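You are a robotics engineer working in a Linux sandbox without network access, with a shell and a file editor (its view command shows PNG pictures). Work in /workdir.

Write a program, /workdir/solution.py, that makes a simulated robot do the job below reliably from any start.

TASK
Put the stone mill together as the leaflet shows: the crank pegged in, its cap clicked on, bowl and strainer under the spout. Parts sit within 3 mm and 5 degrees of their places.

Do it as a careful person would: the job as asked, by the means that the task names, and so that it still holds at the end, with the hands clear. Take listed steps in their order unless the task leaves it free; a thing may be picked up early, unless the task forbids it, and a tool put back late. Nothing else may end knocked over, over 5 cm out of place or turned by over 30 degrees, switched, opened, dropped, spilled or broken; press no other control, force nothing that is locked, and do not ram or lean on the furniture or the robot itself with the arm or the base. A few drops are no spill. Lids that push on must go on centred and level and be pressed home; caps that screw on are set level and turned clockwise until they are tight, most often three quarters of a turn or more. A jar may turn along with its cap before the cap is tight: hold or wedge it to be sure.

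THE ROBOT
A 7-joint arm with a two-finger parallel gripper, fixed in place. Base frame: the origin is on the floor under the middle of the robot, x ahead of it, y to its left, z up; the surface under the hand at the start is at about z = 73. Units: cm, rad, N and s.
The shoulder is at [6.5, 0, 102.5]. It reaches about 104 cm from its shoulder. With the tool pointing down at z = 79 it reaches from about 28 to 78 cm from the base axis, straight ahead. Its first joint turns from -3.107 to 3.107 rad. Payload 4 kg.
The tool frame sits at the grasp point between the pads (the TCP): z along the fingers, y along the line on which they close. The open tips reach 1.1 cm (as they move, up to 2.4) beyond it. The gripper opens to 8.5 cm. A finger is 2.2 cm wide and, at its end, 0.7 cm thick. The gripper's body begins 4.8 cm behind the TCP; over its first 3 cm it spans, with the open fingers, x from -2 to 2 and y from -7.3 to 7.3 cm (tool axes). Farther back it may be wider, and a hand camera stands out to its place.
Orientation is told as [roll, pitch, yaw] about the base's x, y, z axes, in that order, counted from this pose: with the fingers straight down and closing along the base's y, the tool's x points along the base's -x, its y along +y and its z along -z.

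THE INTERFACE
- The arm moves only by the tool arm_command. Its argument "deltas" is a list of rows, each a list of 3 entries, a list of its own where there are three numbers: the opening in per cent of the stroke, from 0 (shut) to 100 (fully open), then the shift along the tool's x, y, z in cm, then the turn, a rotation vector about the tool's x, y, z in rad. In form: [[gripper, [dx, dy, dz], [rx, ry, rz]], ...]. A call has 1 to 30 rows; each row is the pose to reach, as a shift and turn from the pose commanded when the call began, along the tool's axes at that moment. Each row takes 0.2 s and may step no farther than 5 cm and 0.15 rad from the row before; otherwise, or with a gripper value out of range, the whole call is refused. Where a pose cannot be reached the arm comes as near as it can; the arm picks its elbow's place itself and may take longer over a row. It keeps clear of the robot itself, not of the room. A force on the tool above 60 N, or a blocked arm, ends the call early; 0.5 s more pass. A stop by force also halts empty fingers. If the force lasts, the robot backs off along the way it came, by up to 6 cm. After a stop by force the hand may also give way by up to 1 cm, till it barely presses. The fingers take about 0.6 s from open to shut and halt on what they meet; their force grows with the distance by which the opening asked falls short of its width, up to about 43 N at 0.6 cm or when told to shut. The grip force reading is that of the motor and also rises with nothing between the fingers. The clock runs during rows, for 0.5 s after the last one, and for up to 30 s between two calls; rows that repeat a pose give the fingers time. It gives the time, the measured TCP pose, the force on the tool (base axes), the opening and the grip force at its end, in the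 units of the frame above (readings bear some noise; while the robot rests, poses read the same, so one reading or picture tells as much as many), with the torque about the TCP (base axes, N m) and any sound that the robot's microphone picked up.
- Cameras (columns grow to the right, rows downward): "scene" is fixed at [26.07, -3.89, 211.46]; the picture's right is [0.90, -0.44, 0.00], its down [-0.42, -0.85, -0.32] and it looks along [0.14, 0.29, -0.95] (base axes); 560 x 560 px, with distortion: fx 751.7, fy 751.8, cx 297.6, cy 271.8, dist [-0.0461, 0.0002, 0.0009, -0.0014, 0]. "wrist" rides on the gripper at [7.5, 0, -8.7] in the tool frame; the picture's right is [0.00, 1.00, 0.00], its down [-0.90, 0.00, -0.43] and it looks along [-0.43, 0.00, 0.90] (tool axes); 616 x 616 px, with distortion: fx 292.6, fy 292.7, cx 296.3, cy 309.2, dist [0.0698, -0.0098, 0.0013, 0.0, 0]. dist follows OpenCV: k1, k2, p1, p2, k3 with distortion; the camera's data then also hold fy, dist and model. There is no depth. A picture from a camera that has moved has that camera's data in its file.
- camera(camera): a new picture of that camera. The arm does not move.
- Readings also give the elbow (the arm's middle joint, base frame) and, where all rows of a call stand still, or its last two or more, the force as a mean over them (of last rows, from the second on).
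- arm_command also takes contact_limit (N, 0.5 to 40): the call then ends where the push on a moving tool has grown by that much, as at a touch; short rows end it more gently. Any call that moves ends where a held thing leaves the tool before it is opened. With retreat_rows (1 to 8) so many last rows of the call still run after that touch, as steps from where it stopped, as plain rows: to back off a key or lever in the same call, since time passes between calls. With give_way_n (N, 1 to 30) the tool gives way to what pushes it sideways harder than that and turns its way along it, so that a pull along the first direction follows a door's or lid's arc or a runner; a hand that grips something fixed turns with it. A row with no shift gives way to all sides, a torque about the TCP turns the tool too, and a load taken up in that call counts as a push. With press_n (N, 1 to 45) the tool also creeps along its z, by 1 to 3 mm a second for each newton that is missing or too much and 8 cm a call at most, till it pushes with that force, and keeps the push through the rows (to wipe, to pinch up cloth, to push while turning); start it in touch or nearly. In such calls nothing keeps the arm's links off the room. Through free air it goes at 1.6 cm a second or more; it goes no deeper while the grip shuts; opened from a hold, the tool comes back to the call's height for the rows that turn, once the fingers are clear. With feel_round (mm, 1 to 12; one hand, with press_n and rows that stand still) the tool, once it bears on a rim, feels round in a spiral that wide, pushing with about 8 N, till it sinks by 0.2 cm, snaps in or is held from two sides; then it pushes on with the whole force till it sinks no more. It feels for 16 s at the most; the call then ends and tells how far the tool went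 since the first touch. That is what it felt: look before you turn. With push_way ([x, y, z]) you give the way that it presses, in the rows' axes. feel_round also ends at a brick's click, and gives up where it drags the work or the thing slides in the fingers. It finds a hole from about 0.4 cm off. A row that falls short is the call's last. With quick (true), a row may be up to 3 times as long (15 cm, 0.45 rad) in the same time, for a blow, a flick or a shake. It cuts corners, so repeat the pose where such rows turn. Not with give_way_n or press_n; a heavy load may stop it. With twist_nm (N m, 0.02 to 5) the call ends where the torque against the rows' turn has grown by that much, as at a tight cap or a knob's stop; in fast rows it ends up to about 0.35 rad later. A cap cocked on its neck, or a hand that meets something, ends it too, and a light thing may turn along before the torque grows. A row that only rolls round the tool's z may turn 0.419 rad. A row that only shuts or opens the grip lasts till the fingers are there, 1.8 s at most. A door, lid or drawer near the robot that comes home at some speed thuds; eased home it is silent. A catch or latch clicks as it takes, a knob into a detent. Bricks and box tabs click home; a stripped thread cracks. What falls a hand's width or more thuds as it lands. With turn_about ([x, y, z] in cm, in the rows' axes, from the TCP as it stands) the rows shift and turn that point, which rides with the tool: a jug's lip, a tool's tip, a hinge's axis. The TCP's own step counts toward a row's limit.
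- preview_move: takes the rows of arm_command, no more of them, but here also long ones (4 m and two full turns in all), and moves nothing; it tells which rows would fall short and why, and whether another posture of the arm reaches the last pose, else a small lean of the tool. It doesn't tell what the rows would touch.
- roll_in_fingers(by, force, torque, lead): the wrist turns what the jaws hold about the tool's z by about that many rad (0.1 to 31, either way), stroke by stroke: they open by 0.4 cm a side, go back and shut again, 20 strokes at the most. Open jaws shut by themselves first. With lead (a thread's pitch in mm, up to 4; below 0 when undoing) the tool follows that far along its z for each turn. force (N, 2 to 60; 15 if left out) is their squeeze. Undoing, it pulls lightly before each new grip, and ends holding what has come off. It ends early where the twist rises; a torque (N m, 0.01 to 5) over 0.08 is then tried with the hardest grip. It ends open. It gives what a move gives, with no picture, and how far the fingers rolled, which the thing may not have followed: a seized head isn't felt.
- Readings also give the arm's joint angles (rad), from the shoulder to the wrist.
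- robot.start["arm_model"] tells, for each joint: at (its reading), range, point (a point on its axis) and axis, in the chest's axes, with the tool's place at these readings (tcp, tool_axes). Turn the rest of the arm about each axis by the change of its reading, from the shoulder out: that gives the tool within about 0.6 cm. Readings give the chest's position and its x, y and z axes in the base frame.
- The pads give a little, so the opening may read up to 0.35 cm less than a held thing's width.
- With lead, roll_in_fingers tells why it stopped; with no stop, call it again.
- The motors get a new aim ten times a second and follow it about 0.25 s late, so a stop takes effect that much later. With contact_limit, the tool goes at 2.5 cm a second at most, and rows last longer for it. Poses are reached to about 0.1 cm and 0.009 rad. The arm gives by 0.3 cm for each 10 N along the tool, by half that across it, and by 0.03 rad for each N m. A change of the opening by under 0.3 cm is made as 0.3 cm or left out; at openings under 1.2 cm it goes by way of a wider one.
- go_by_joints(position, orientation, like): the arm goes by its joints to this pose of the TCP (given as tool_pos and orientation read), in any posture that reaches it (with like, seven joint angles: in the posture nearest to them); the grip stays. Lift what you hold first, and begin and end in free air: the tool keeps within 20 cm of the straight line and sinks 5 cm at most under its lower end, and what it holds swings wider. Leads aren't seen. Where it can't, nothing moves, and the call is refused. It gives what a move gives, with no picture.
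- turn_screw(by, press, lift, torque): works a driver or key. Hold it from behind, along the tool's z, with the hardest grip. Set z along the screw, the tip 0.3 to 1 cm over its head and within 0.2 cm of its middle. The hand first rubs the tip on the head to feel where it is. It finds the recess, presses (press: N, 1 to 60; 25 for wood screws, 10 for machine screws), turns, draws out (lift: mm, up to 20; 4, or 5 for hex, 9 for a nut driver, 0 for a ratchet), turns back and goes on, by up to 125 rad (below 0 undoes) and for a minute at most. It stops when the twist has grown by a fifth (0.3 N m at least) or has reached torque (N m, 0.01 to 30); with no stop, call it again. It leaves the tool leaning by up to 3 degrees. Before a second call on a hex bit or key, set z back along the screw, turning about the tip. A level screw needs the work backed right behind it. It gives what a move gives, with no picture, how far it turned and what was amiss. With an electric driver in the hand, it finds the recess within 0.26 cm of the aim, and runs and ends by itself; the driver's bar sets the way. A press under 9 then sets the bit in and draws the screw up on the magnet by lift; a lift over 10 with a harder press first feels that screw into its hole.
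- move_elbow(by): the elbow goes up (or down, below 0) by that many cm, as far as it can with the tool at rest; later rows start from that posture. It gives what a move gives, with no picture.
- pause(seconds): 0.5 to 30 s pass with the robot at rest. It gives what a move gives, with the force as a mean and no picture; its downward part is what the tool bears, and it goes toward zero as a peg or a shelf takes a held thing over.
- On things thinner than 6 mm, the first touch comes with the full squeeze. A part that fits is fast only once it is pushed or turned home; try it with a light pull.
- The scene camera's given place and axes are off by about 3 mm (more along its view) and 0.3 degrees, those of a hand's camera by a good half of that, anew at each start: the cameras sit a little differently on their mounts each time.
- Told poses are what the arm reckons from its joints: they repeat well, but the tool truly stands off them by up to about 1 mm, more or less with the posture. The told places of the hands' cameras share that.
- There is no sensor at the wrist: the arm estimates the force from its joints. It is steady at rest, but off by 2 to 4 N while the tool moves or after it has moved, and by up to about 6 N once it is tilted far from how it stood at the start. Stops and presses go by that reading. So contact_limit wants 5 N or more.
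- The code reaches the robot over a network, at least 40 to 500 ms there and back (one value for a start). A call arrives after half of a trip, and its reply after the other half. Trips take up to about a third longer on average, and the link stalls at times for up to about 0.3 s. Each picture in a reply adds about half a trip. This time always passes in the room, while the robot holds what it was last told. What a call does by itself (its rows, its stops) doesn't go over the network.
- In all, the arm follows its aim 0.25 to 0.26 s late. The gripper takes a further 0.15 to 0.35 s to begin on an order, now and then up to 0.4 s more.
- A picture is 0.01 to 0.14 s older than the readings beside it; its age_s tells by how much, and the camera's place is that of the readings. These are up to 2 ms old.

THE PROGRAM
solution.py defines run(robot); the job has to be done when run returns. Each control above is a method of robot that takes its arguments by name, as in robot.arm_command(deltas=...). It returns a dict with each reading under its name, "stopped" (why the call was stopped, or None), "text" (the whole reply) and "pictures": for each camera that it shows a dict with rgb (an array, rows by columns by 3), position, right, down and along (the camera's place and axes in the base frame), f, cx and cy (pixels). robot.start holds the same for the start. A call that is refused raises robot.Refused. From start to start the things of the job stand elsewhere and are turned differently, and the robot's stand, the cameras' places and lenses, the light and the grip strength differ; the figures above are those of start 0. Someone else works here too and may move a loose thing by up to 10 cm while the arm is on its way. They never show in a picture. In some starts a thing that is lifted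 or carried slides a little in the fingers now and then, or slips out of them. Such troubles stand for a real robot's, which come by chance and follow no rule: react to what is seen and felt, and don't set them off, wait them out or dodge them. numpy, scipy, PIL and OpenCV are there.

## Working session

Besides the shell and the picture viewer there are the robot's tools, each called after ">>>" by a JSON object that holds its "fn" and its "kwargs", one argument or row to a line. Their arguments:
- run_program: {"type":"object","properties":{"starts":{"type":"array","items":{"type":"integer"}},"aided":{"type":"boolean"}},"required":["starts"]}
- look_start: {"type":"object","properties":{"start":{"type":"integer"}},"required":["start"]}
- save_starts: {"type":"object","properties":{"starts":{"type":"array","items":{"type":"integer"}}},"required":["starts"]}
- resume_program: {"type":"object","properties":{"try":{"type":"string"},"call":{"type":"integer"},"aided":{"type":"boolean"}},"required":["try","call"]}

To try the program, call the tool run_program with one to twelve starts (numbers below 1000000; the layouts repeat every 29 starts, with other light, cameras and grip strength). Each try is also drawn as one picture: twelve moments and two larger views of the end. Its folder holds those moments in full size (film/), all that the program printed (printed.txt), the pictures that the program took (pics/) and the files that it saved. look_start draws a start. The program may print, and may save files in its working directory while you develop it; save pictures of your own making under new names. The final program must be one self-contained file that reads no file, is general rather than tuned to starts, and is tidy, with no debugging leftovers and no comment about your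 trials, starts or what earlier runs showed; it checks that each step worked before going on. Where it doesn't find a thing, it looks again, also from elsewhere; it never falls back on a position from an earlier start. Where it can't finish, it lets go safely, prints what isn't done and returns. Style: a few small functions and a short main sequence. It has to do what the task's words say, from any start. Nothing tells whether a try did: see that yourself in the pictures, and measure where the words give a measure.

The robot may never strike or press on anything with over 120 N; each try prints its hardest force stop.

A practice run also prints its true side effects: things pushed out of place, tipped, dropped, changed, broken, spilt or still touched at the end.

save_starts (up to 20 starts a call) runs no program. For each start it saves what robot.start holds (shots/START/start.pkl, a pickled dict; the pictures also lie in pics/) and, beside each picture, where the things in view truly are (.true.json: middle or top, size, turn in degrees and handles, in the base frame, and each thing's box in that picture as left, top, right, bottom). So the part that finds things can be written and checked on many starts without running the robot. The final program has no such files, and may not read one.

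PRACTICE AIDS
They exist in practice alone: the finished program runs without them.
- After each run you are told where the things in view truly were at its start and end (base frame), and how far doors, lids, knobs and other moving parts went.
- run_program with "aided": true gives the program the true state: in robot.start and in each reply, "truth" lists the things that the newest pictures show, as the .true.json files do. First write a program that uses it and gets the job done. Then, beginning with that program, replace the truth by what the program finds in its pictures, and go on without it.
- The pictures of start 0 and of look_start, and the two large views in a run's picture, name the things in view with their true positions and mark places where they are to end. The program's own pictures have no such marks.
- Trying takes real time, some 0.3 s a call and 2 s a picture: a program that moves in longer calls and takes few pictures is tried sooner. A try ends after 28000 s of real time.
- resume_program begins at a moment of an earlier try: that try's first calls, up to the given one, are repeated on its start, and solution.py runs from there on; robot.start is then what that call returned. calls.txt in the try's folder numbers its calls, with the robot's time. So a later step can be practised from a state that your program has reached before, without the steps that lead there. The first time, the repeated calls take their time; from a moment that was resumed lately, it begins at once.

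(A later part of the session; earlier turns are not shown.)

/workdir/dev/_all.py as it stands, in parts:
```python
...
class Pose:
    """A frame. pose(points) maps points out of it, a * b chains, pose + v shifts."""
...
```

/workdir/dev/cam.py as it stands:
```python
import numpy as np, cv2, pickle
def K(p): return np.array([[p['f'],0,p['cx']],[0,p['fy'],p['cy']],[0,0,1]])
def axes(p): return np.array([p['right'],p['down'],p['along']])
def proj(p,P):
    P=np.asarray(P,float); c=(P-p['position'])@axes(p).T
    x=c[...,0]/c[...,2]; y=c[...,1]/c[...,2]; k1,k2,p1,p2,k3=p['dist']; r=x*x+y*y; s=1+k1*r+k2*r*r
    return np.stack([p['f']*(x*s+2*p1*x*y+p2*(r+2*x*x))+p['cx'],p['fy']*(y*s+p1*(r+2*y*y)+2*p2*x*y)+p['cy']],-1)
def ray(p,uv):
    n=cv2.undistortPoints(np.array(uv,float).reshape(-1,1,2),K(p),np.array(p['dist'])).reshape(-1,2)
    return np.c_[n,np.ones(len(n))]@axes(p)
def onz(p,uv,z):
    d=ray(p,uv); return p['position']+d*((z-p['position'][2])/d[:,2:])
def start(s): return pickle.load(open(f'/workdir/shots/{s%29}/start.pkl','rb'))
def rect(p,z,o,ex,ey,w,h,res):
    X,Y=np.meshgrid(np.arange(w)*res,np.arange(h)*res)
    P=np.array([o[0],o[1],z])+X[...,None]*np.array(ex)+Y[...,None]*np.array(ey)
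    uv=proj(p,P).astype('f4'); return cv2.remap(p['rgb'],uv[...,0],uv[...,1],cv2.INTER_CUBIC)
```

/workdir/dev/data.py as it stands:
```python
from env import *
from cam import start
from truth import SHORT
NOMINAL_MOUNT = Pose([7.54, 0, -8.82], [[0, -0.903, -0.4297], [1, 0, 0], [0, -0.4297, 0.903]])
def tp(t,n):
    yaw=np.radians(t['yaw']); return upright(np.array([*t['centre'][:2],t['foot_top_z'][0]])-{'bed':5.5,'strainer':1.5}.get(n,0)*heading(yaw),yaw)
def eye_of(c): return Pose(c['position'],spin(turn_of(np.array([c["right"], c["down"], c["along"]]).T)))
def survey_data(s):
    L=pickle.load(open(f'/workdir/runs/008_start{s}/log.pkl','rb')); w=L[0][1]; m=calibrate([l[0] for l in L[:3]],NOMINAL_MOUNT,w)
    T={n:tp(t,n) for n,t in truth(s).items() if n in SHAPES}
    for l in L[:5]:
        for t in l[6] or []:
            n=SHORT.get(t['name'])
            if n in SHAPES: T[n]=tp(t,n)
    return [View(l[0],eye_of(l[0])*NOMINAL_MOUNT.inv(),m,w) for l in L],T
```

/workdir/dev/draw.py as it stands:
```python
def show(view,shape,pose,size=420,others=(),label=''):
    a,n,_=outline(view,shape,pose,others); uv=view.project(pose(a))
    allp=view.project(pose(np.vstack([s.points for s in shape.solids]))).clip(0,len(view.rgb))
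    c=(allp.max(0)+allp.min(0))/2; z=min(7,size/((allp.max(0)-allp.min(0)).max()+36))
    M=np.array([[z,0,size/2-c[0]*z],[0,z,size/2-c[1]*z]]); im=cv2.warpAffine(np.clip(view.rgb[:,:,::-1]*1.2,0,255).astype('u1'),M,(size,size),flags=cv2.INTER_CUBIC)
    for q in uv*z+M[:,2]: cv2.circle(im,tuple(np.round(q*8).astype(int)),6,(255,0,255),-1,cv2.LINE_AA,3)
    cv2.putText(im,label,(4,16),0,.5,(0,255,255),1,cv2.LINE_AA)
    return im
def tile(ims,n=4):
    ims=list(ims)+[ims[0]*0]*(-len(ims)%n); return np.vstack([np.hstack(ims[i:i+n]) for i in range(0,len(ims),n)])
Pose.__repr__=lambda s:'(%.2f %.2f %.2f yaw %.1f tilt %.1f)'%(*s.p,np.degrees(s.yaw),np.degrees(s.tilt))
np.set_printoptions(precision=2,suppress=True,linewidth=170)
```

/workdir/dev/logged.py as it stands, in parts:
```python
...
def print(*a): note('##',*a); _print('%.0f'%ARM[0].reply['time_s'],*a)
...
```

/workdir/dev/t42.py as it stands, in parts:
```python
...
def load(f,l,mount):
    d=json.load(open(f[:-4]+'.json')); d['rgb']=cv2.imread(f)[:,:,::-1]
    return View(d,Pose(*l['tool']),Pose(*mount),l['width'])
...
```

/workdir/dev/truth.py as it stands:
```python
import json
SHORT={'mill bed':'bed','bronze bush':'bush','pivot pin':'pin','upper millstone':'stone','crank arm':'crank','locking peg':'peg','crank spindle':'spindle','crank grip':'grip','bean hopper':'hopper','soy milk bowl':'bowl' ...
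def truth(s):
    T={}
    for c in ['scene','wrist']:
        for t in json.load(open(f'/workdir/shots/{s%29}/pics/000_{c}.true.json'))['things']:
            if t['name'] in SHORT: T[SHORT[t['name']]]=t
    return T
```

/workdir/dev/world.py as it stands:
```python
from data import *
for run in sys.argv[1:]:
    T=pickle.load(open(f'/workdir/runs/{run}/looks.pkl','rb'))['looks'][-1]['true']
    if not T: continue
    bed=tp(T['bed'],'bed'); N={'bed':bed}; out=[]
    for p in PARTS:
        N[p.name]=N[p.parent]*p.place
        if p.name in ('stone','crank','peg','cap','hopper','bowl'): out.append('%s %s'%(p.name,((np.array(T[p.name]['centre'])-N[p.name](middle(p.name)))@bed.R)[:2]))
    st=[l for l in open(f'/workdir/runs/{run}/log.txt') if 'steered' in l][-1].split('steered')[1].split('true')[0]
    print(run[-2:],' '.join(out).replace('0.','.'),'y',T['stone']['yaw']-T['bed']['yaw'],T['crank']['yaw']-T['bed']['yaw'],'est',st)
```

```bash
cd /workdir && cat src/b_things.py
```

```text
# ---------------------------------------------------------------- the things

Shape = namedtuple("Shape", "solids marks mouth", defaults=[(), None])

# Each thing stands on z = 0 of its frame. Marks are the rims of holes and steps; those inside show through the mouth.
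SHAPES = {
    "bed": Shape([slab("wood", -9.5, 20.5, 8.8, 0, 2, 1, 0.15),
                  lathe("grey", (8.05, 7.8), (8.35, 8.1), (8.35, 11), (7.95, 11.4)),
                  lathe("grey", (4.98, 11), (4.98, 11.8)),
                  slab("grey", 7, 11.6, 1.73, 9, 11.4, 0.3, 0.2)],
                 [ring(4.98, 11.8), ring(1.05, 11.8), ring(2.5, 2, 14.7),
                  slab(None, -9.45, 20.45, 8.75, 1.95, 1.95, 1, 0).points]),
    "block": Shape([slab("wood", -9, 9, 2.5, 0, 2.4, 0.4), pit(1.2, 2.4, 6.4)], [ring(0.45, 2.4, -2.8)]),
    "bush": Shape([lathe("bronze", (0.9, 0), (1, 0.1), (1, 2.1), (0.9, 2.2))],
                  [ring(0.6, 0), ring(0.6, 2.2)]),
    "pin": Shape([lathe("steel", (0.4, 0), (0.5, 0.1), (0.5, 4.3), (0.4, 4.4)),
                  lathe("grey", (0.4, -0.01), (0.4, 0)), lathe("grey", (0.4, 4.4), (0.4, 4.41))]),
    "stone": Shape([lathe("grey", (4.85, 0), (5, 0.15), (5, 5.2), (4.8, 5.4)),
                    pit(1.2, 5.4, 2.7), pit(0.44, 5.4, -3.55), pit(1.2, 0, 2.7), pit(1.1, 0)],
                   [np.array([[-4.9, y, z] for y in (-1.03, 1.03) for z in (2.2, 4.25)])]),
    "crank": Shape([slab("pale", -4.4, 1.77, 1.3, 0, 1.95, 0.25), slab("pale", 1.4, 4.4, 0.97, 0, 1.95)],
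                   [ring(0.72, 1.95, -3), ring(0.5, 1.95, 3.17)]),
    "peg": Shape([lathe("red", (0.3, 0), (0.38, 0.08), (0.38, 3.08)),
                  lathe("red", (0.79, 3.08), (0.79, 4.1), (0.62, 4.28))]),
    "spindle": Shape([lathe("pale", (0.5, 0), (0.6, 0.1), (0.6, 1.8)),
                      lathe("pale", (1, 1.8), (1, 2.25)),
                      lathe("pale", (0.6, 2.25), (0.6, 8), (0.5, 8.1))]),
    "grip": Shape([lathe("red", (1.12, 0), (1.3, 0.18), (1.3, 4.82), (1.12, 5))],
                  [ring(0.79, 0), ring(0.79, 5)]),
    "cap": Shape([lathe("pale", (1.09, 0), (1.09, 1.28), (0.88, 1.5)), pit(0.63, 0)]),
    "hopper": Shape([lathe("pale", (1.08, 0), (1.08, 1.2)),
                     lathe("pale", (1.48, 1.2), (2.69, 3.6), (2.69, 4.6))], [ring(2.4, 4.6)]),
    "bowl": Shape([lathe("blue", (2.3, 0), (3.95, 2.2), (4.35, 4.2))],
                  [ring(4.03, 4.2), ring(2.02, 0.95)], pit(3.9, 4.2)),
    "strainer": Shape([lathe("steel", (1.8, 0), (3.5, 2), (3.5, 2.1)),
                       lathe("steel", (4.56, 2.05), (4.56, 2.19)),
                       slab("pale", 4.35, 7.55, 0.8, 2.07, 2.95)], [ring(3.6, 2.19)]),
}
ROUND = ("bush", "pin", "peg", "spindle", "grip", "cap", "hopper", "bowl")
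DISHES = ("bowl", "strainer")
REVERSIBLE = ("bush", "pin", "grip", "crank")

# The ways a thing can rest on a flat top, as turns in degrees about its x and y.
RESTS = {"stone": [(0, 0), (180, 0)], "crank": [(0, 0), (90, 0), (0, -90)],
         "bush": [(0, 0), (0, 90)], "pin": [(0, 0), (0, 90)], "grip": [(0, 0), (0, 90)],
         "peg": [(0, 0), (0, 82), (0, 180)], "spindle": [(0, 0), (0, 94)],
         "cap": [(0, 0), (0, 90), (0, 180)], "hopper": [(0, 0), (0, 25), (0, 66), (0, 88), (0, 180)],
         "bowl": [(0, 0), (0, 180)], "strainer": [(0, 0), (0, 20), (0, 173)]}

# The things in the order in which they are best found, and the block's holes for some of them.
THINGS = ("bed", "block", "strainer", "stone", "bowl", "crank", "hopper",
          "spindle", "grip", "bush", "cap", "peg", "pin")
HOMES = {"pin": Pose([-7, 0, 0.4]), "spindle": Pose([1.4, 0, 0.6]), "hopper": Pose([6.4, 0, 1.2])}

# How the crank hangs in its socket once it is let go.
SAG = Pose(UP * -0.08).turned(-0.02 * Y, np.array([1.77, 0, 1]))

Part = namedtuple("Part", "name parent place depth width tips waist way", defaults=[None, -UP])

# In the leaflet's order. place: in the parent's frame. depth: how far the part goes in, along way.
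# width: between the fingers. tips: how high over the part's foot they end. waist: where to hold it to turn it over.
PARTS = [
    Part("bush", "bed", Pose([0, 0, 10.4]), 1.4, 2.0, 1.55, 1.25),
    Part("pin", "bush", Pose(), 2.2, 1.0, 2.6, 2.4),
    Part("stone", "bed", Pose([0, 0, 11.8]), 3.0, 7.2, 3.2),
    Part("crank", "stone", Pose([-6.72, 0, 2.27]) * SAG, 2.7, 2.6, 0.35, 0.97, X),
    Part("peg", "stone", Pose([-3.55, 0, 2.5]), 2.9, 1.58, 3.25, 3.6),
    Part("spindle", "crank", Pose([-3, 0, 0.1]), 1.85, 1.2, 4.4, 4.6),
    Part("grip", "spindle", Pose([0, 0, 2.28]), 5.85, 2.6, 2.4, 2.5),
    Part("cap", "spindle", Pose([0, 0, 7.35]), 0.8, 2.18, 0.35, 1.0),
    Part("hopper", "stone", Pose([2.7, 0, 4.2]), 1.2, 5.38, 2.9, 4.1),
    Part("bowl", "bed", Pose([14.7, 0, 1.55]), 0.5, 0.4, 2.4),
    Part("strainer", "bowl", Pose([0, 0, 2.2]), 2.1, 1.6, 1.3),
]
PART = {part.name: part for part in PARTS}

# Parts that could leave their places again, each with the later part that hides or locks it.
UNSECURED = {"strainer": None, "bowl": "strainer", "hopper": None, "grip": "cap", "spindle": "grip",
             "peg": None, "crank": "peg", "pin": "stone", "bush": "pin"}

# The stone is held with one finger in its feed hole. The other is across the stone, or here on the near rim.
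STONE_BY_RIM = PART["stone"]._replace(width=1.8, tips=3.6)


@lru_cache(None)
def corners(name):
    return np.vstack([solid.points for solid in SHAPES[name].solids])


def middle(name):
    return (corners(name).max(0) + corners(name).min(0)) / 2


def coloured(name, pose):
    """The solids of a thing whose colours can be relied on. The pin mirrors things, and gleams only on top."""
    solids = SHAPES[name].solids
    return solids if name != "pin" else solids[1:] if abs(pose.R[2, 2]) > 0.7 else solids[:1]


@lru_cache(None)
def resting_poses(name):
    """The thing in each way that it can rest on z = 0, with its middle over the origin."""
    poses = [Pose(R=spin(np.radians([*rest, 0]))) for rest in RESTS.get(name, [(0, 0)])]
    return [pose + -np.r_[pose(middle(name))[:2], pose(corners(name))[:, 2].min()] for pose in poses]


def directions(name, rest, count):
    """The turns about the vertical that make a difference to a thing that rests so."""
    return around(1 if name in ROUND and abs(rest.R[2, 2]) > 0.999 else count)


def equivalents(name, pose, flips=False):
    """The poses in which a thing fills the same space as in this one."""
    poses = [pose, pose * Pose().turned(np.pi * X, middle(name))][:1 + (flips and name in REVERSIBLE)]
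    if name not in ROUND:
        return poses
    return [each * upright([0, 0, 0], np.arctan2(each.R[2, 1], each.R[2, 0]) + yaw)
            for each in poses for yaw in around(24)]


def turned_like(name, pose, model):
    """The pose that fills the same space as this one and is turned most like the model."""
    pose = min(equivalents(name, pose, flips=True), key=lambda each: (model.inv() * each).tilt)
    return pose * upright([0, 0, 0], (pose.inv() * model).yaw) if name in ROUND else pose


def tip_reach(width):
    """How far the finger tips stand beyond the TCP at this opening."""
    return 2.4 - 1.3 * (width / 8.5) ** 2


@lru_cache(None)
def gripper(width):
    """Solids in the tool frame: the two pads, the linkage, the body and the camera."""
    tip = tip_reach(width)
    face = np.vstack([ring(0.49, 0, x, tip - 0.49, 16)[:, :2] for x in (-0.61, 0.61)]
                     + [[[-1.1, tip - 3.75], [1.1, tip - 3.75]]])
    pads = [Solid([[x, side * (width / 2 + y), z] for x, z in face for y in (0, 0.66)])
            for side in (-1, 1)]
    knuckle = [(0.5, 1.9), (0.85, 1.9), (3.1, 4.9), (3.1, 5.6), (0.5, 5.6)]
    links = [Solid([[x, side * (width / 2 + y), tip - back] for x in (-1.35, 1.35)
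                    for y, back in knuckle]) for side in (-1, 1)]
    links += [Solid([[x, side * y, z] for x in (-2, 2) for y, z in
                     ((width / 2 + 0.3, tip - 4), (width / 2 + 3.1, tip - 5), (6.3, -7), (0.6, -7))])
              for side in (-1, 1)]
    return pads + links + [slab(None, -2, 2, 4, -8, -4.8),
                           lathe(None, (4.4, -36), (4.4, -8.5)),
                           slab(None, 4, 10.2, 2, -14, -8.3), slab(None, 4, 8.2, 4.8, -18, -14.5)]


@lru_cache(None)
def gripper_points(width):
    """Points all over the gripper: those of the pads, of the linkage and body, and of the wrist and camera."""
    solids = gripper(width)
    return [np.vstack([np.vstack([spread(solid.points, 12), solid.filling(spacing)]) for solid in group])
            for group, spacing in ((solids[:2], 0.8), (solids[2:7], 1.3), (solids[7:], 2.0))]
```

```bash
cd /workdir && cat src/e_bench.py; python dev/world.py $(ls runs | grep -E "^(045|046)_") 2>&1 | cut -c1-200
```

```text
# ---------------------------------------------------------------- what stands where

CELL, CORNER, CELLS = 0.25, np.array([-50.0, -80.0]), 720
MARGINS = (0.25, 0.75, 2.0)
LEDGE_HEIGHT, LEDGE_WIDTH = TABLE + 33, 8.0


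def map_at(grid, points):
    cells = ((points[..., :2] - CORNER) / CELL).astype(int).clip(0, CELLS - 1)
    return grid[cells[..., 0], cells[..., 1]]


class Relief:
    """A height map of things, and copies in which they are widened by each of the MARGINS."""

    def __init__(self, ground, solids):
        self.heights = ground.copy()
        for solid, pose in solids:
            cells = ((pose(solid.points)[:, :2] - CORNER) / CELL).astype(int).clip(0, CELLS - 1)
            (i0, j0), (i1, j1) = cells.min(0), cells.max(0) + 1
            feet = np.dstack([*((np.mgrid[i0:i1, j0:j1] + 0.5) * CELL + CORNER[:, None, None]),
                              np.zeros((i1 - i0, j1 - j0))])
            enter, leave = solid.stretch(pose.inv()(feet), pose.R[2])
            patch = self.heights[i0:i1, j0:j1]
            np.maximum(patch, np.where(enter < leave, leave, TABLE), out=patch)
        self.widened = [cv2.dilate(self.heights, cv2.getStructuringElement(
            cv2.MORPH_ELLIPSE, (int(2 * margin / CELL) + 1,) * 2)) for margin in MARGINS]

    def sunk(self, points, margin):
        """How deep the deepest of these points is in the widened things."""
        return (map_at(self.widened[MARGINS.index(margin)], points) - points[..., 2]).max(-1)

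    def gaps(self, level):
        """A map of the distance to the nearest thing that rises over this level; it is below 0 within one."""
        free = self.heights < level
        return (ndimage.distance_transform_edt(free) - ndimage.distance_transform_edt(~free)) * CELL


class Bench:
    """The table and the poses of the things, as last seen.

    site: the bed's pose, as seen from several sides. lost: the things that have to be found again.
    alarms: how often each was missed in passing. decoys: the poses in which each seemed to be but was not.
    """

    def __init__(self):
        self.poses, self.mounted, self.lost = {}, {"bed"}, set()
        self.alarms, self.decoys = Counter(), defaultdict(list)
        self.site, self.table, self.half_length, self.azimuth = Pose(), Pose(), np.inf, 0.0
        self.ground = np.full((CELLS, CELLS), TABLE, np.float32)

    def solids(self, without=None):
        return [(solid, pose) for name, pose in self.poses.items() if name != without
                for solid in SHAPES[name].solids]

    def relief(self, without=None, floor=TABLE):
        return Relief(self.ground.clip(floor), self.solids(without))

    def inboard(self, points):
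        """How far points are from the table's ends, where walls and ledges may be."""
        return self.half_length - abs(self.table.inv()(points)[..., 1])

    def depth(self, points):
        """How far points are from the table's front edge and ends."""
        return np.minimum(self.inboard(points), self.table.inv()(points)[..., 0])

    def fouls_wall(self, points):
        return (self.inboard(points) < np.where(points[..., 2] > LEDGE_HEIGHT, LEDGE_WIDTH, 1.5)).any()

    def misled(self, name, pose):
        """How often a thing was looked for in vain near this pose."""
        return sum(np.linalg.norm(pose(middle(name)) - decoy(middle(name))) < 2 for decoy in self.decoys[name])

    def to_do(self):
        return [part for part in PARTS if part.name not in self.mounted]

    def place_of(self, part):
        """Where a part belongs. The stone makes up for the crank's play; the strainer points the way the bed does."""
        place = self.poses[part.parent] * part.place
        if part.name == "stone" and "spindle" in self.mounted:
            x, y, _ = self.poses["stone"].inv()(self.poses["spindle"].p)
            return place * upright([0, 0, 0], -y / x)
        return upright(place.p, self.poses["bed"].yaw) if part.name == "strainer" else place

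    def move(self, name, pose):
        """Notes a thing's new pose; what is mounted on it or stuck in it goes along."""
        riders = [part.name for part in PARTS if part.parent == name and part.name in self.mounted]
        if name == "block":
            riders = [rider for rider, home in HOMES.items()
                      if np.linalg.norm(self.poses[rider].p - self.poses[name](home.p)) < 1]
        for rider in riders:
            self.move(rider, pose * self.poses[name].inv() * self.poses[rider])
        self.poses[name] = Pose(pose.p, spin(turn_of(pose.R)))


def table_grid(spacing, centre=SHOULDER, radius=105):
    steps = np.arange(-radius, radius, spacing)
    offsets = np.stack(np.meshgrid(steps, steps), -1).reshape(-1, 2)
    offsets = offsets[np.linalg.norm(offsets, axis=1) < radius]
    return np.c_[centre[:2] + offsets, np.full(len(offsets), TABLE)]


def find_table(views):
    """A frame in the middle of the table's front edge, x pointing across it, and half the length seen."""
    grid, green = table_grid(0.7), False
    for view in views:
        chance, shown = lookup(cv2.erode(view.chances["table"], np.ones((5, 5))), view.project(grid))
        green = green | (shown & (chance > 0.7))
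    points = grid[green]
    points = points[KDTree(points).query_ball_point(points, 3, return_length=True) > 20]
    yaw = max(around(720), key=lambda a: ((points - SHOULDER) @ heading(a)).min())
    local = upright([0, 0, 0], -yaw)(points)
    low, high = local.min(0), local.max(0)
    return upright([0, 0, 0], yaw) * Pose([low[0], (low[1] + high[1]) / 2, TABLE]), (high[1] - low[1]) / 2


def map_clutter(bench, views):
    """A height map of whatever else hides the table. It is taken to rise steeply from its near side."""
    cells = np.mgrid[0:160, -200:200].transpose(1, 2, 0) / 2
    points = bench.table(np.dstack([cells, np.zeros(cells.shape[:2])]))
    free = hidden = card = False
    for view in views:
        known = np.zeros(view.rgb.shape[:2], np.uint8)
        for solid, pose in bench.solids() + view.blinds:
            cv2.fillConvexPoly(known, cv2.convexHull(view.project(pose(solid.points)).astype(np.int32)), 1)
        pixels, known = view.project(points), cv2.dilate(known, np.ones((9, 9)))
        flat, shown = lookup(view.chances["table"] + view.chances["card"], pixels)
        free |= shown & (flat > 0.7)
        card |= shown & (lookup(view.chances["card"], pixels)[0] > 0.5)
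        hidden |= shown & (lookup(known, pixels)[0] == 0)
    hidden = ndimage.binary_opening(hidden & ~ndimage.binary_opening(free, iterations=2), iterations=3)
    heights = np.zeros(hidden.shape, np.float32)
    for row in range(1, len(heights)):
        heights[row] = hidden[row] * (ndimage.maximum_filter1d(heights[row - 1], 3) + 1).clip(2, 28)
    cells = np.mgrid[0:CELLS, 0:CELLS].transpose(1, 2, 0) * CELL + CORNER
    index = (bench.table.inv()(np.dstack([cells, np.zeros((CELLS, CELLS))]))[..., :2] * 2 + [0, 200]).T
    return TABLE + ndimage.map_coordinates(np.maximum(heights, np.float32(0.1) * card), index, order=0).T


# ---------------------------------------------------------------- finding things

SAMPLES = 24


@lru_cache(None)
def insides(solid):
    """Points all through a solid, clear of its surface."""
    shrink = max(0.7, 1 - 2 / solid.radius)
    return solid.middle + shrink * (spread(solid.filling(solid.radius / 7), 2 * SAMPLES) - solid.middle)


@lru_cache(None)
def probes(name, rest):
    """For each colour of a resting thing: points that show it from above, and points just beside those."""
    solids, found = coloured(name, rest), []
    sky = rest.inv()(UP * 1e4)
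    for colour in dict.fromkeys(solid.colour for solid in solids):
        inner, outer = [], []
        for solid in (s for s in solids if s.colour == colour):
            rim, normals = contour(solid.points, rest(solid.points)[:, :2] * 20)
            outer.append(rim + normals @ rest.R[:2] * (0.5 + 0.05 * solid.radius))
            inner.append(insides(solid))
        inner, outer = np.vstack(inner), np.vstack(outer)
        for solid in solids:
            if solid.colour == colour:
                outer = outer[~solid.hides(sky, outer - 30 * rest.R[2], 0.3)]
            else:
                inner = inner[~solid.hides(sky, inner, 0.0)]
        if len(inner):
            found.append((colour, rest(spread(inner, SAMPLES)), rest(spread(outer, SAMPLES))))
    return found


def unclaimed(view, colour, others):
    """Where the view shows this material outside of the things already known. On stone, steel shows by its gleam."""
    chance = view.chances[colour].copy()
    if colour == "steel":
        chance = np.maximum(unclaimed(view, "grey", others), view.chances["gleam"])
    for solid, pose in others:
        if solid.colour == colour or (solid.colour, colour) == ("steel", "grey"):
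            pixels = view.project(pose(solid.points)).astype(np.int32)
            cv2.fillConvexPoly(chance, cv2.convexHull(pixels), 0)
    return chance


def share(view, chance, points):
    """The mean chance over each row of points; less if few of them are in the picture."""
    values, shown = lookup(chance, view.project(points))
    return (values * shown).sum(-1) / np.maximum(shown.sum(-1), 0.6 * shown.shape[-1])


def guesses(views, name, rest, spots, others):
    """The poses in which a thing's colours agree best with the pictures, each with the views that show it best."""
    size = np.ptp(corners(name), axis=0).max()
    turns = [upright([0, 0, 0], yaw) for yaw in directions(name, rest, 36 if size > 12.5 else 16)]
    maps = [{colour: unclaimed(view, colour, others) for colour, _, _ in probes(name, rest)} for view in views]
    turned = [(colour, np.array([turn(inner) for turn in turns]), np.array([turn(outer) for turn in turns]))
              for colour, inner, outer in probes(name, rest)]

    def contrast(which, spots, count):
        return np.array([sum(share(view, chance[colour], spots[:, None] + inner[which, :count])
                             - share(view, chance[colour], spots[:, None] + outer[which, :count])
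                             for colour, inner, outer in turned) for view, chance in zip(views, maps)])

    def agreed(scores):
        return np.sort(scores, 0)[-2:].mean(0)

    hearts = spots[:, None] + rest(middle(name)) + ring(size / 12, 0, count=5)
    spots = spots[agreed([share(view, sum(chance.values()), hearts) for view, chance in zip(views, maps)]) > 0.2]
    which, spots = np.repeat(np.arange(len(turns)), len(spots)), np.tile(spots, (len(turns), 1))
    for count, keep in ((6, 3000), (SAMPLES, 200)):
        scores = contrast(which, spots, count)
        best = np.argsort(-agreed(scores))[:keep]
        which, spots, scores = which[best], spots[best], scores[:, best]
    kept = []
    for index, spot, score in zip(which, spots, scores.T):
        pose = turns[index] * rest + spot
        if len(kept) < 4 and all(apart(name, pose, other) > 1 + size / 8 for other, _ in kept):
            kept.append((pose, [views[v] for v in np.argsort(-score)[:3]]))
    return kept


def apart(name, a, b):
    """How far two poses of a thing differ at its ends."""
    ends = corners(name)[::7] * (UP if name in ROUND else 1)
    return np.linalg.norm(a(ends) - b(ends), axis=1).max()


def colour_match(views, name, pose, others):
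    """How well a thing's colours fill its outline and end there, from 0 to 1."""
    shape, within, beyond = SHAPES[name], {}, []
    known = others + [(solid, pose) for solid in shape.solids]
    for view in views:
        points, normals, colours = outline(view, shape, pose, others)
        chances = {**view.chances, "steel": unclaimed(view, "steel", others)} if name == "pin" else view.chances
        grazing = abs(unit(view.eye.p - pose.p) @ pose.R[:, 2]) < 0.5
        solids = [solid for solid in coloured(name, pose) if not (grazing and solid.colour == "dark")]
        for solid in solids:
            inner = pose(insides(solid))
            inner = inner[view.sees(inner, others + [(s, pose) for s in shape.solids if s.colour != solid.colour])]
            within.setdefault(solid, []).extend(lookup(chances[solid.colour], view.project(inner))[0])
        for colour in set(colours) & {solid.colour for solid in solids}:
            pixels, outward = view.project(pose(points))[colours == colour], normals[colours == colour]
            within.setdefault("rim", []).extend(lookup(chances[colour], pixels - 2 * outward)[0])
            beyond.extend(lookup(unclaimed(view, colour, known), pixels + 3 * outward)[0])
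    shares = [np.log(np.mean(values) + 0.02) for values in within.values() if len(values) > 8]
    return float(np.clip(1.3 * np.exp(np.mean(shares)) - np.mean(beyond), 0, 1)) if shares and beyond else 0.0


def loose_slack(name, pose, shift, lift, tilt, yaw):
    """Slack for a thing that rests somewhere: it may be off, tilted or turned about its middle."""
    arm = pose.p - pose(middle(name))
    return ([np.r_[move, 0, 0, 0] for move in (shift * X, shift * Y, lift * UP)]
            + [np.r_[np.cross(turn, arm), turn] for turn in (tilt * X, tilt * Y, yaw * UP)])


def judge(views, name, pose, others, slack, reaches=(8, 5, 3, 2, 2)):
    """Fits a thing near this pose. Returns the pose and how well edges and colour agree, from 0 to 1."""
    pose, support = fit(views, SHAPES[name], pose, slack, others, reaches)
    return Match(pose, support * colour_match(views, name, pose, others))


def lookalikes(name, pose):
    """The pose, and another that is easily taken for it."""
    if name == "crank":
        return [pose, pose * Pose().turned(np.pi * UP, middle(name))]
    if name == "cap" and abs(pose.R[2, 2]) > 0.9:
        return [pose, pose * Pose().turned(np.pi * X, middle(name))]
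    if name == "hopper" and 0.05 < pose.tilt < 0.6:
        return [pose, pose.turned(np.cross(pose.R[:, 2], UP), pose(4.3 * UP))]
    return [pose]


def in_sight(view, name, pose, others):
    """The share of a thing that the view shows."""
    return view.sees(pose(np.vstack([insides(solid) for solid in SHAPES[name].solids])), others).mean()


def refit(bench, views, name, pose, shift):
    """Fits a loose thing that is within about this shift of the pose. Little of it in sight counts against it."""
    others, reaches = bench.solids(without=name), (4 + 6 * shift, 3 + 3 * shift, 4, 2, 2)
    tilt = 0.06 if name == "hopper" else 0.1 / np.ptp(corners(name), axis=0).max()
    matches = [judge(views, name, each, others, loose_slack(name, each, shift, 0.12, tilt, 0.15), reaches)
               for each in lookalikes(name, pose)]
    # A cap with its hole up also fits when taken as upright, so a sight of the hole weighs more.
    hole_up = [name == "cap" and match.pose.tilt > 3 for match in matches]
    pose, score = matches[np.argmax([match.score * (1 + 0.6 * up) for match, up in zip(matches, hole_up)])]
    return Match(pose, score * min(1, 2.5 * max(in_sight(view, name, pose, others) for view in views)))


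def detect(bench, views, name, near=SHOULDER, radius=90, standing=False):
    """The likeliest pose of a loose thing in these views, standing or in any way that it can rest."""
    size, best = np.ptp(corners(name), axis=0), Match(None, 0.0)
    if name in HOMES and "block" in bench.poses:
        best = refit(bench, views, name, bench.poses["block"] * HOMES[name], 0.1)
    if name == "bed" and name in bench.poses:
        best = refit(bench, views, name, bench.poses[name], 0.3)
    if best.score > FAIR:
        return best
    spacing = np.clip(np.sort(size)[1] / 6, 0.3, 2)
    spots = table_grid(spacing, near, radius)
    spots = spots[(bench.depth(spots) > 0) & (map_at(cv2.dilate(bench.ground, np.ones((17, 17))), spots) < TABLE + 5)]
    spots[:, 2] = map_at(bench.relief(without=name).heights, spots) if size.max() < 9 else TABLE
    for rest in resting_poses(name)[:1 if standing else None]:
        if best.score > LIKELY:
            spots = spots[np.linalg.norm(spots - best.pose.p, axis=1) < size.max()]
        matches = [refit(bench, shown, name, pose, spacing)
                   for pose, shown in guesses(views, name, rest, spots, bench.solids(without=name))]
        found = best_of(match._replace(score=match.score * 0.7 ** bench.misled(name, match.pose)) for match in matches)
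        best = found if found.score > best.score + 0.03 else best
        if best.score > CERTAIN:
            break
    return best


def propped(bench, views, name, match):
    """The match, or a far better one in which the thing leans on something or lies in a hollow."""
    if not ABSENT < match.score < CERTAIN:
        return match
    leaning = judge(views, name, match.pose, bench.solids(without=name),
                    loose_slack(name, match.pose, 0.5, 0.6, 0.15, 0.15))
    return leaning if leaning.score > match.score + 0.2 else match


def detect_all(bench, views, least):
    """Notes the things that match this well and returns the others' names. Each one found helps with the rest."""
    for name in 2 * THINGS:
        if name not in bench.poses and (name not in HOMES or "block" in bench.poses):
            match = detect(bench, views, name, standing=least > FOUND)
            if match.score > least:
                bench.poses[name] = match.pose
    return [name for name in THINGS if name not in bench.poses]


def take_stock(bench, views, but=None):
    """Notes as lost the loose things that these views should show close by in their old places, and do not."""
    for name in set(THINGS) - (bench.mounted - {"bed"}) - {but}:
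        pose, others = bench.poses[name], bench.solids(without=name)
        shown = [view for view in views if np.linalg.norm((view.eye.p - pose.p)[:2]) < 30
                 and in_sight(view, name, pose, others) > (0.3 if name == "bed" else 0.7)]
        slack = loose_slack(name, pose, 0.4, 0.12, 0.02, 0.1)
        if shown and bench.alarms[name] < 2 and fit(shown, SHAPES[name], pose, slack, others).score < 0.5:
            bench.lost.add(name)
            bench.alarms[name] += 1


35 stone [-.09  .03] crank [-.02  .  ] peg [-.    .02] cap [-.05  .13] hopper [-.1   .12] bowl [-.08  .05] y 1.0 0.0 est  [-0.    0.01  0.  ] 
36 stone [-.02 -.  ] crank [-.09  .14] peg [-.07  .07] cap [-.05  .14] hopper [-.1   .07] bowl [-.15 -.  ] y 0.0 -1.0 est  [-0.    0.03  0.01] 
40 stone [-.05 -.1 ] crank [-.01 -.14] peg [-.02 -.12] cap [-.09 -.08] hopper [-.08 -.07] bowl [-.16 -.02] y 0.0 0.0 est  [-0.    0.09  0.  ] 
41 stone [-.11  .1 ] crank [-.13  .13] peg [-.09 -.  ] cap [-.11  .19] hopper [-.12  .15] bowl [-.13  .07] y 1.0 -1.0 est  [-0.    0.11  0.01] 
42 stone [-.02  .  ] crank [-.02 -.07] peg [-.   -.14] cap [-.05  .  ] hopper [-.03  .  ] bowl [.06 .07] y 1.0 0.0 est  [-0.    0.02  0.  ] 
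43 stone [-.09  .03] crank [-.09  .07] peg [-.07 -.05] cap [-.13  .06] hopper [-.03  .19] bowl [-.08  .05] y 1.0 -1.0 est  [-0.    0.11  0.  ] 
44 stone [.04 .05] crank [-.07  .16] peg [.06 .09] cap [-.01  .25] hopper [-.    .04] bowl [-.19  .05] y 0.0 -1.0 est  [-0.    0.05  0.01] 
45 stone [-.11  .1 ] crank [-.13  .13] peg [-.03  .07] cap [-.11  .19] hopper [-.04  .08] bowl [ .02 -.06] y 0.0 -1.0 est  [-0.    0.09  0.  ] 
46 stone [-.06  .03] crank [-.04  .06] peg [-.01  .1 ] cap [-.04  .1 ] hopper [-.12 -.  ] bowl [-.02  .06] y -1.0 0.0 est  [-0.    0.05  0.  ] 
47 stone [-.1  . ] crank [-.08 -.01] peg [-.05 -.06] cap [-.14 -.07] hopper [-.1   .15] bowl [-.2   .16] y 1.0 0.0 est  [-0.    0.08  0.  ] 
48 stone [.06 .07] crank [.06 .  ] peg [ .07 -.07] cap [.09 .  ] hopper [.18 .07] bowl [.06 .21] y 1.0 0.0 est  [-0.    0.04  0.01] 
49 stone [.05 .12] crank [.05 .21] peg [.07 .06] cap [.01 .23] hopper [.11 .09] bowl [-.15 -.12] y 0.0 -2.0 est  [-0.    0.07  0.01] 
46 stone [.   .11] crank [.02 .14] peg [.07 .04] cap [-.04  .1 ] hopper [-.06  .08] bowl [ .   -.08] y 0.0 -1.0 est  [-0.    0.05  0.01] 
50 stone [.05 .02] crank [-.1   .14] peg [-.08  .03] cap [-.14  .1 ] hopper [-.03  .04] bowl [-.08  .11] y 0.0 -1.0 est  [-0.    0.05  0.01] 
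51 stone [-.23  .03] crank [-.16  .  ] peg [-.14  .02] cap [-.27  .06] hopper [-.24 -.02] bowl [-.15 -.02] y 1.0 0.0 est  [-0.    0.11  0.01] 
52 stone [-.09  .04] crank [-.08  .09] peg [.02 .11] cap [-.07  .12] hopper [-.02 -.02] bowl [.01 .02] y -1.0 -1.0 est  [-0.    0.05  0.01] 
53 stone [. .] crank [-.08  .1 ] peg [ .05 -.  ] cap [-.04  .2 ] hopper [-.1  . ] bowl [.  .1] y 0.0 -1.0 est  [-0.    0.07  0.01] 
54 stone [-.09 -.02] crank [-.17 -.06] peg [-.08 -.03] cap [-.21 -.02] hopper [.04 .03] bowl [-.14 -.03] y 1.0 -1.0 est  [-0.    0.06  0.01] 
55 stone [-.04 -.01] crank [-.01 -.01] peg [ .02 -.02] cap [-.07  .01] hopper [-.12  .05] bowl [-.1  -.04] y 0.0 -1.0 est  [-0.    0.08  0.01] 
56 stone [-.16  .06] crank [-.07 -.06] peg [-.08 -.04] cap [-.15  .01] hopper [-.14  .02] bowl [-.05  .18] y 1.0 0.0 est  [-0.    0.08  0.  ] 
57 stone [ .05 -.02] crank [ .04 -.14] peg [ .06 -.04] cap [ .  -.1] hopper [-.03  .1 ] bowl [.  .1] y 1.0 1.0 est  [-0.    0.05  0.01] 
58 stone [-.1  -.04] crank [-.12 -.01] peg [-.02 -.07] cap [-.1   .05] hopper [-.04  .08] bowl [.01 .08] y 1.0 -1.0 est  [-0.    0.08  0.01] 
59 stone [-.02  .05] crank [-.02  .07] peg [.07 .1 ] cap [.01 .18] hopper [.04 .03] bowl [.  .1] y 0.0 -1.0 est  [-0.    0.08  0.  ] 
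60 stone [-.04 -.01] crank [-.03  .14] peg [.01 .12] cap [.06 .17] hopper [ .04 -.08] bowl [ .05 -.02] y -1.0 -1.0 est  [-0.    0.06  0.01] 
```

```bash
cd /workdir && cat dev/snap.py dev/env.py; cat > dev/yaws.py <<'E'
from data import *
import glob,collections
Yw=collections.defaultdict(list); R=[]
for f in sorted(glob.glob('/workdir/runs/0[34]*_start*/looks.pkl')):
    run=f.split('/')[-2]; s=int(run.split('start')[1]); D=pickle.load(open(f,'rb')); L=D['looks']
    if not L or not L[-1]['true'] or 'bed' not in L[-1]['true']: continue
    T=L[-1]['true']; ys=[np.degrees(Pose(*l['poses']['bed']).yaw) for l in L if 'bed' in l['poses']]
    if not ys: continue
    site=np.degrees(Pose(*L[-1]['site']).yaw)
    d=lambda a:(a-T['bed']['yaw']+180)%360-180
    if abs(d(site))>2: continue
    Yw[s%29,T['bed']['yaw']].append((d(site),d(np.median(ys[len(ys)//3:])))); R.append((run,s,T))
for k in sorted(Yw): print(k,np.array(Yw[k])[:,0].round(2),np.array(Yw[k])[:,1].round(2))
pickle.dump({k:np.mean(v,0) for k,v in Yw.items()},open('/tmp/yaws.pkl','wb'))
print(np.mean([np.mean(v,0) for v in Yw.values()],0))
E
python dev/yaws.py
```

```text
from data import *
def snap(run,t=None):
    """(bench, views up to time t, last look record)"""
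    D=pickle.load(open(f'/workdir/runs/{run}/looks.pkl','rb')); files=sorted(glob.glob(f'/workdir/runs/{run}/pics/*_wrist.png'),key=lambda f:int(os.path.basename(f).split('_')[0]))[1:]
    L=[(l,f) for l,f in zip(D['looks'],files) if t is None or l['t']<=t+.6]
    b=Bench(); b.table=Pose(*D['table']); b.half_length=D['half']; b.azimuth=D['azimuth']; b.ground=D['ground'].astype('f4'); l=L[-1][0]
    b.poses={n:Pose(*p) for n,p in l['poses'].items()}; b.mounted|=set(l.get('seats',())); b.site=Pose(*l['site']) if 'site' in l else b.poses.get('bed')
    def view(k):
        l,f=L[k]; d=json.load(open(f[:-4]+'.json')); d['rgb']=cv2.imread(f)[:,:,::-1]
        return View(d,Pose(*l['tool']),Pose(*D['mount']),l['width'])
    return b,view,l
import glob,sys,pickle,os,time,json
sys.path.insert(0,'/workdir/dev')
exec(compile(''.join(open(f).read() for f in sorted(glob.glob('/workdir/src/*.py')))+open('/workdir/dev/draw.py').read(),'/workdir/dev/_all.py','exec'))
open('/workdir/dev/_all.py','w').write(''.join(open(f).read() for f in sorted(glob.glob('/workdir/src/*.py')))+open('/workdir/dev/draw.py').read())
from truth import truth
(0, -49.0) [-0.38 -0.55 -0.41] [-0.33 -0.48 -0.42]
(1, -52.0) [-0.47 -0.38 -0.42 -0.38 -0.39 -0.36] [-0.44 -0.36 -0.35 -0.46 -0.43 -0.43]
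(2, -91.0) [0.34 0.37 0.12] [0.4  0.3  0.11]
(3, -45.0) [-0.06  0.13 -0.04] [-0.03  0.31  0.1 ]
(4, -46.0) [-0.54 -0.18 -0.29] [-0.41 -0.23 -0.24]
(5, -137.0) [ 0.11  0.11  0.07 -0.01] [0.14 0.1  0.09 0.07]
(6, -44.0) [-0.29 -0.12 -0.11 -0.13] [-0.32 -0.16 -0.17 -0.36]
(7, -63.0) [-0.55 -0.45 -0.44 -0.59] [-0.51 -0.47 -0.49 -0.54]
(8, -90.0) [-0.15 -0.14  0.05] [-0.15 -0.16  0.04]
(9, -43.0) [-0.36 -0.38 -0.24] [-0.26 -0.27 -0.12]
(10, -51.0) [-0.48 -0.44 -0.64] [-0.22 -0.61 -0.55]
(11, -35.0) [0.39 0.   0.28] [0.47 0.17 0.34]
(12, 47.0) [0.29 0.32 0.34] [0.29 0.27 0.35]
(13, -49.0) [0.03 0.33 0.13] [0.17 0.22 0.22]
(14, -43.0) [0.29 0.08 0.35] [0.34 0.1  0.32]
(15, -51.0) [-0.14 -0.46 -0.2 ] [-0.17 -0.32 -0.22]
(16, -35.0) [-0.14  0.11] [-0.06 -0.06]
(17, -53.0) [0.02 0.  ] [0.1  0.14]
(18, -56.0) [-0.13] [-0.12]
(18, -53.0) [-0.23] [-0.24]
(19, -44.0) [ 0.1  -0.   -0.11] [ 0.16  0.07 -0.03]
(20, -45.0) [-0.2  -0.2   0.   -0.19] [ 0.1   0.13 -0.   -0.1 ]
(21, -68.0) [-0.12 -0.26] [-0.13 -0.2 ]
(22, -43.0) [-0.02 -0.06] [-0.06 -0.06]
(23, -48.0) [-0.1   0.15] [0.07 0.12]
(24, 54.0) [0.45] [0.45]
(24, 55.0) [0.02 0.03] [0.04 0.03]
(25, -49.0) [ 0.02 -0.13 -0.16 -0.07] [ 0.08 -0.09 -0.1   0.03]
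(26, -135.0) [-0.15 -0.02  0.03  0.04] [-0.15  0.   -0.01  0.06]
(27, -44.0) [0.11 0.08 0.35 0.18] [0.08 0.09 0.22 0.15]
(28, -34.0) [-0.48 -0.58 -0.49 -0.31 -0.61] [-0.54 -0.47 -0.2  -0.03 -0.47]
[-0.08 -0.04]
```

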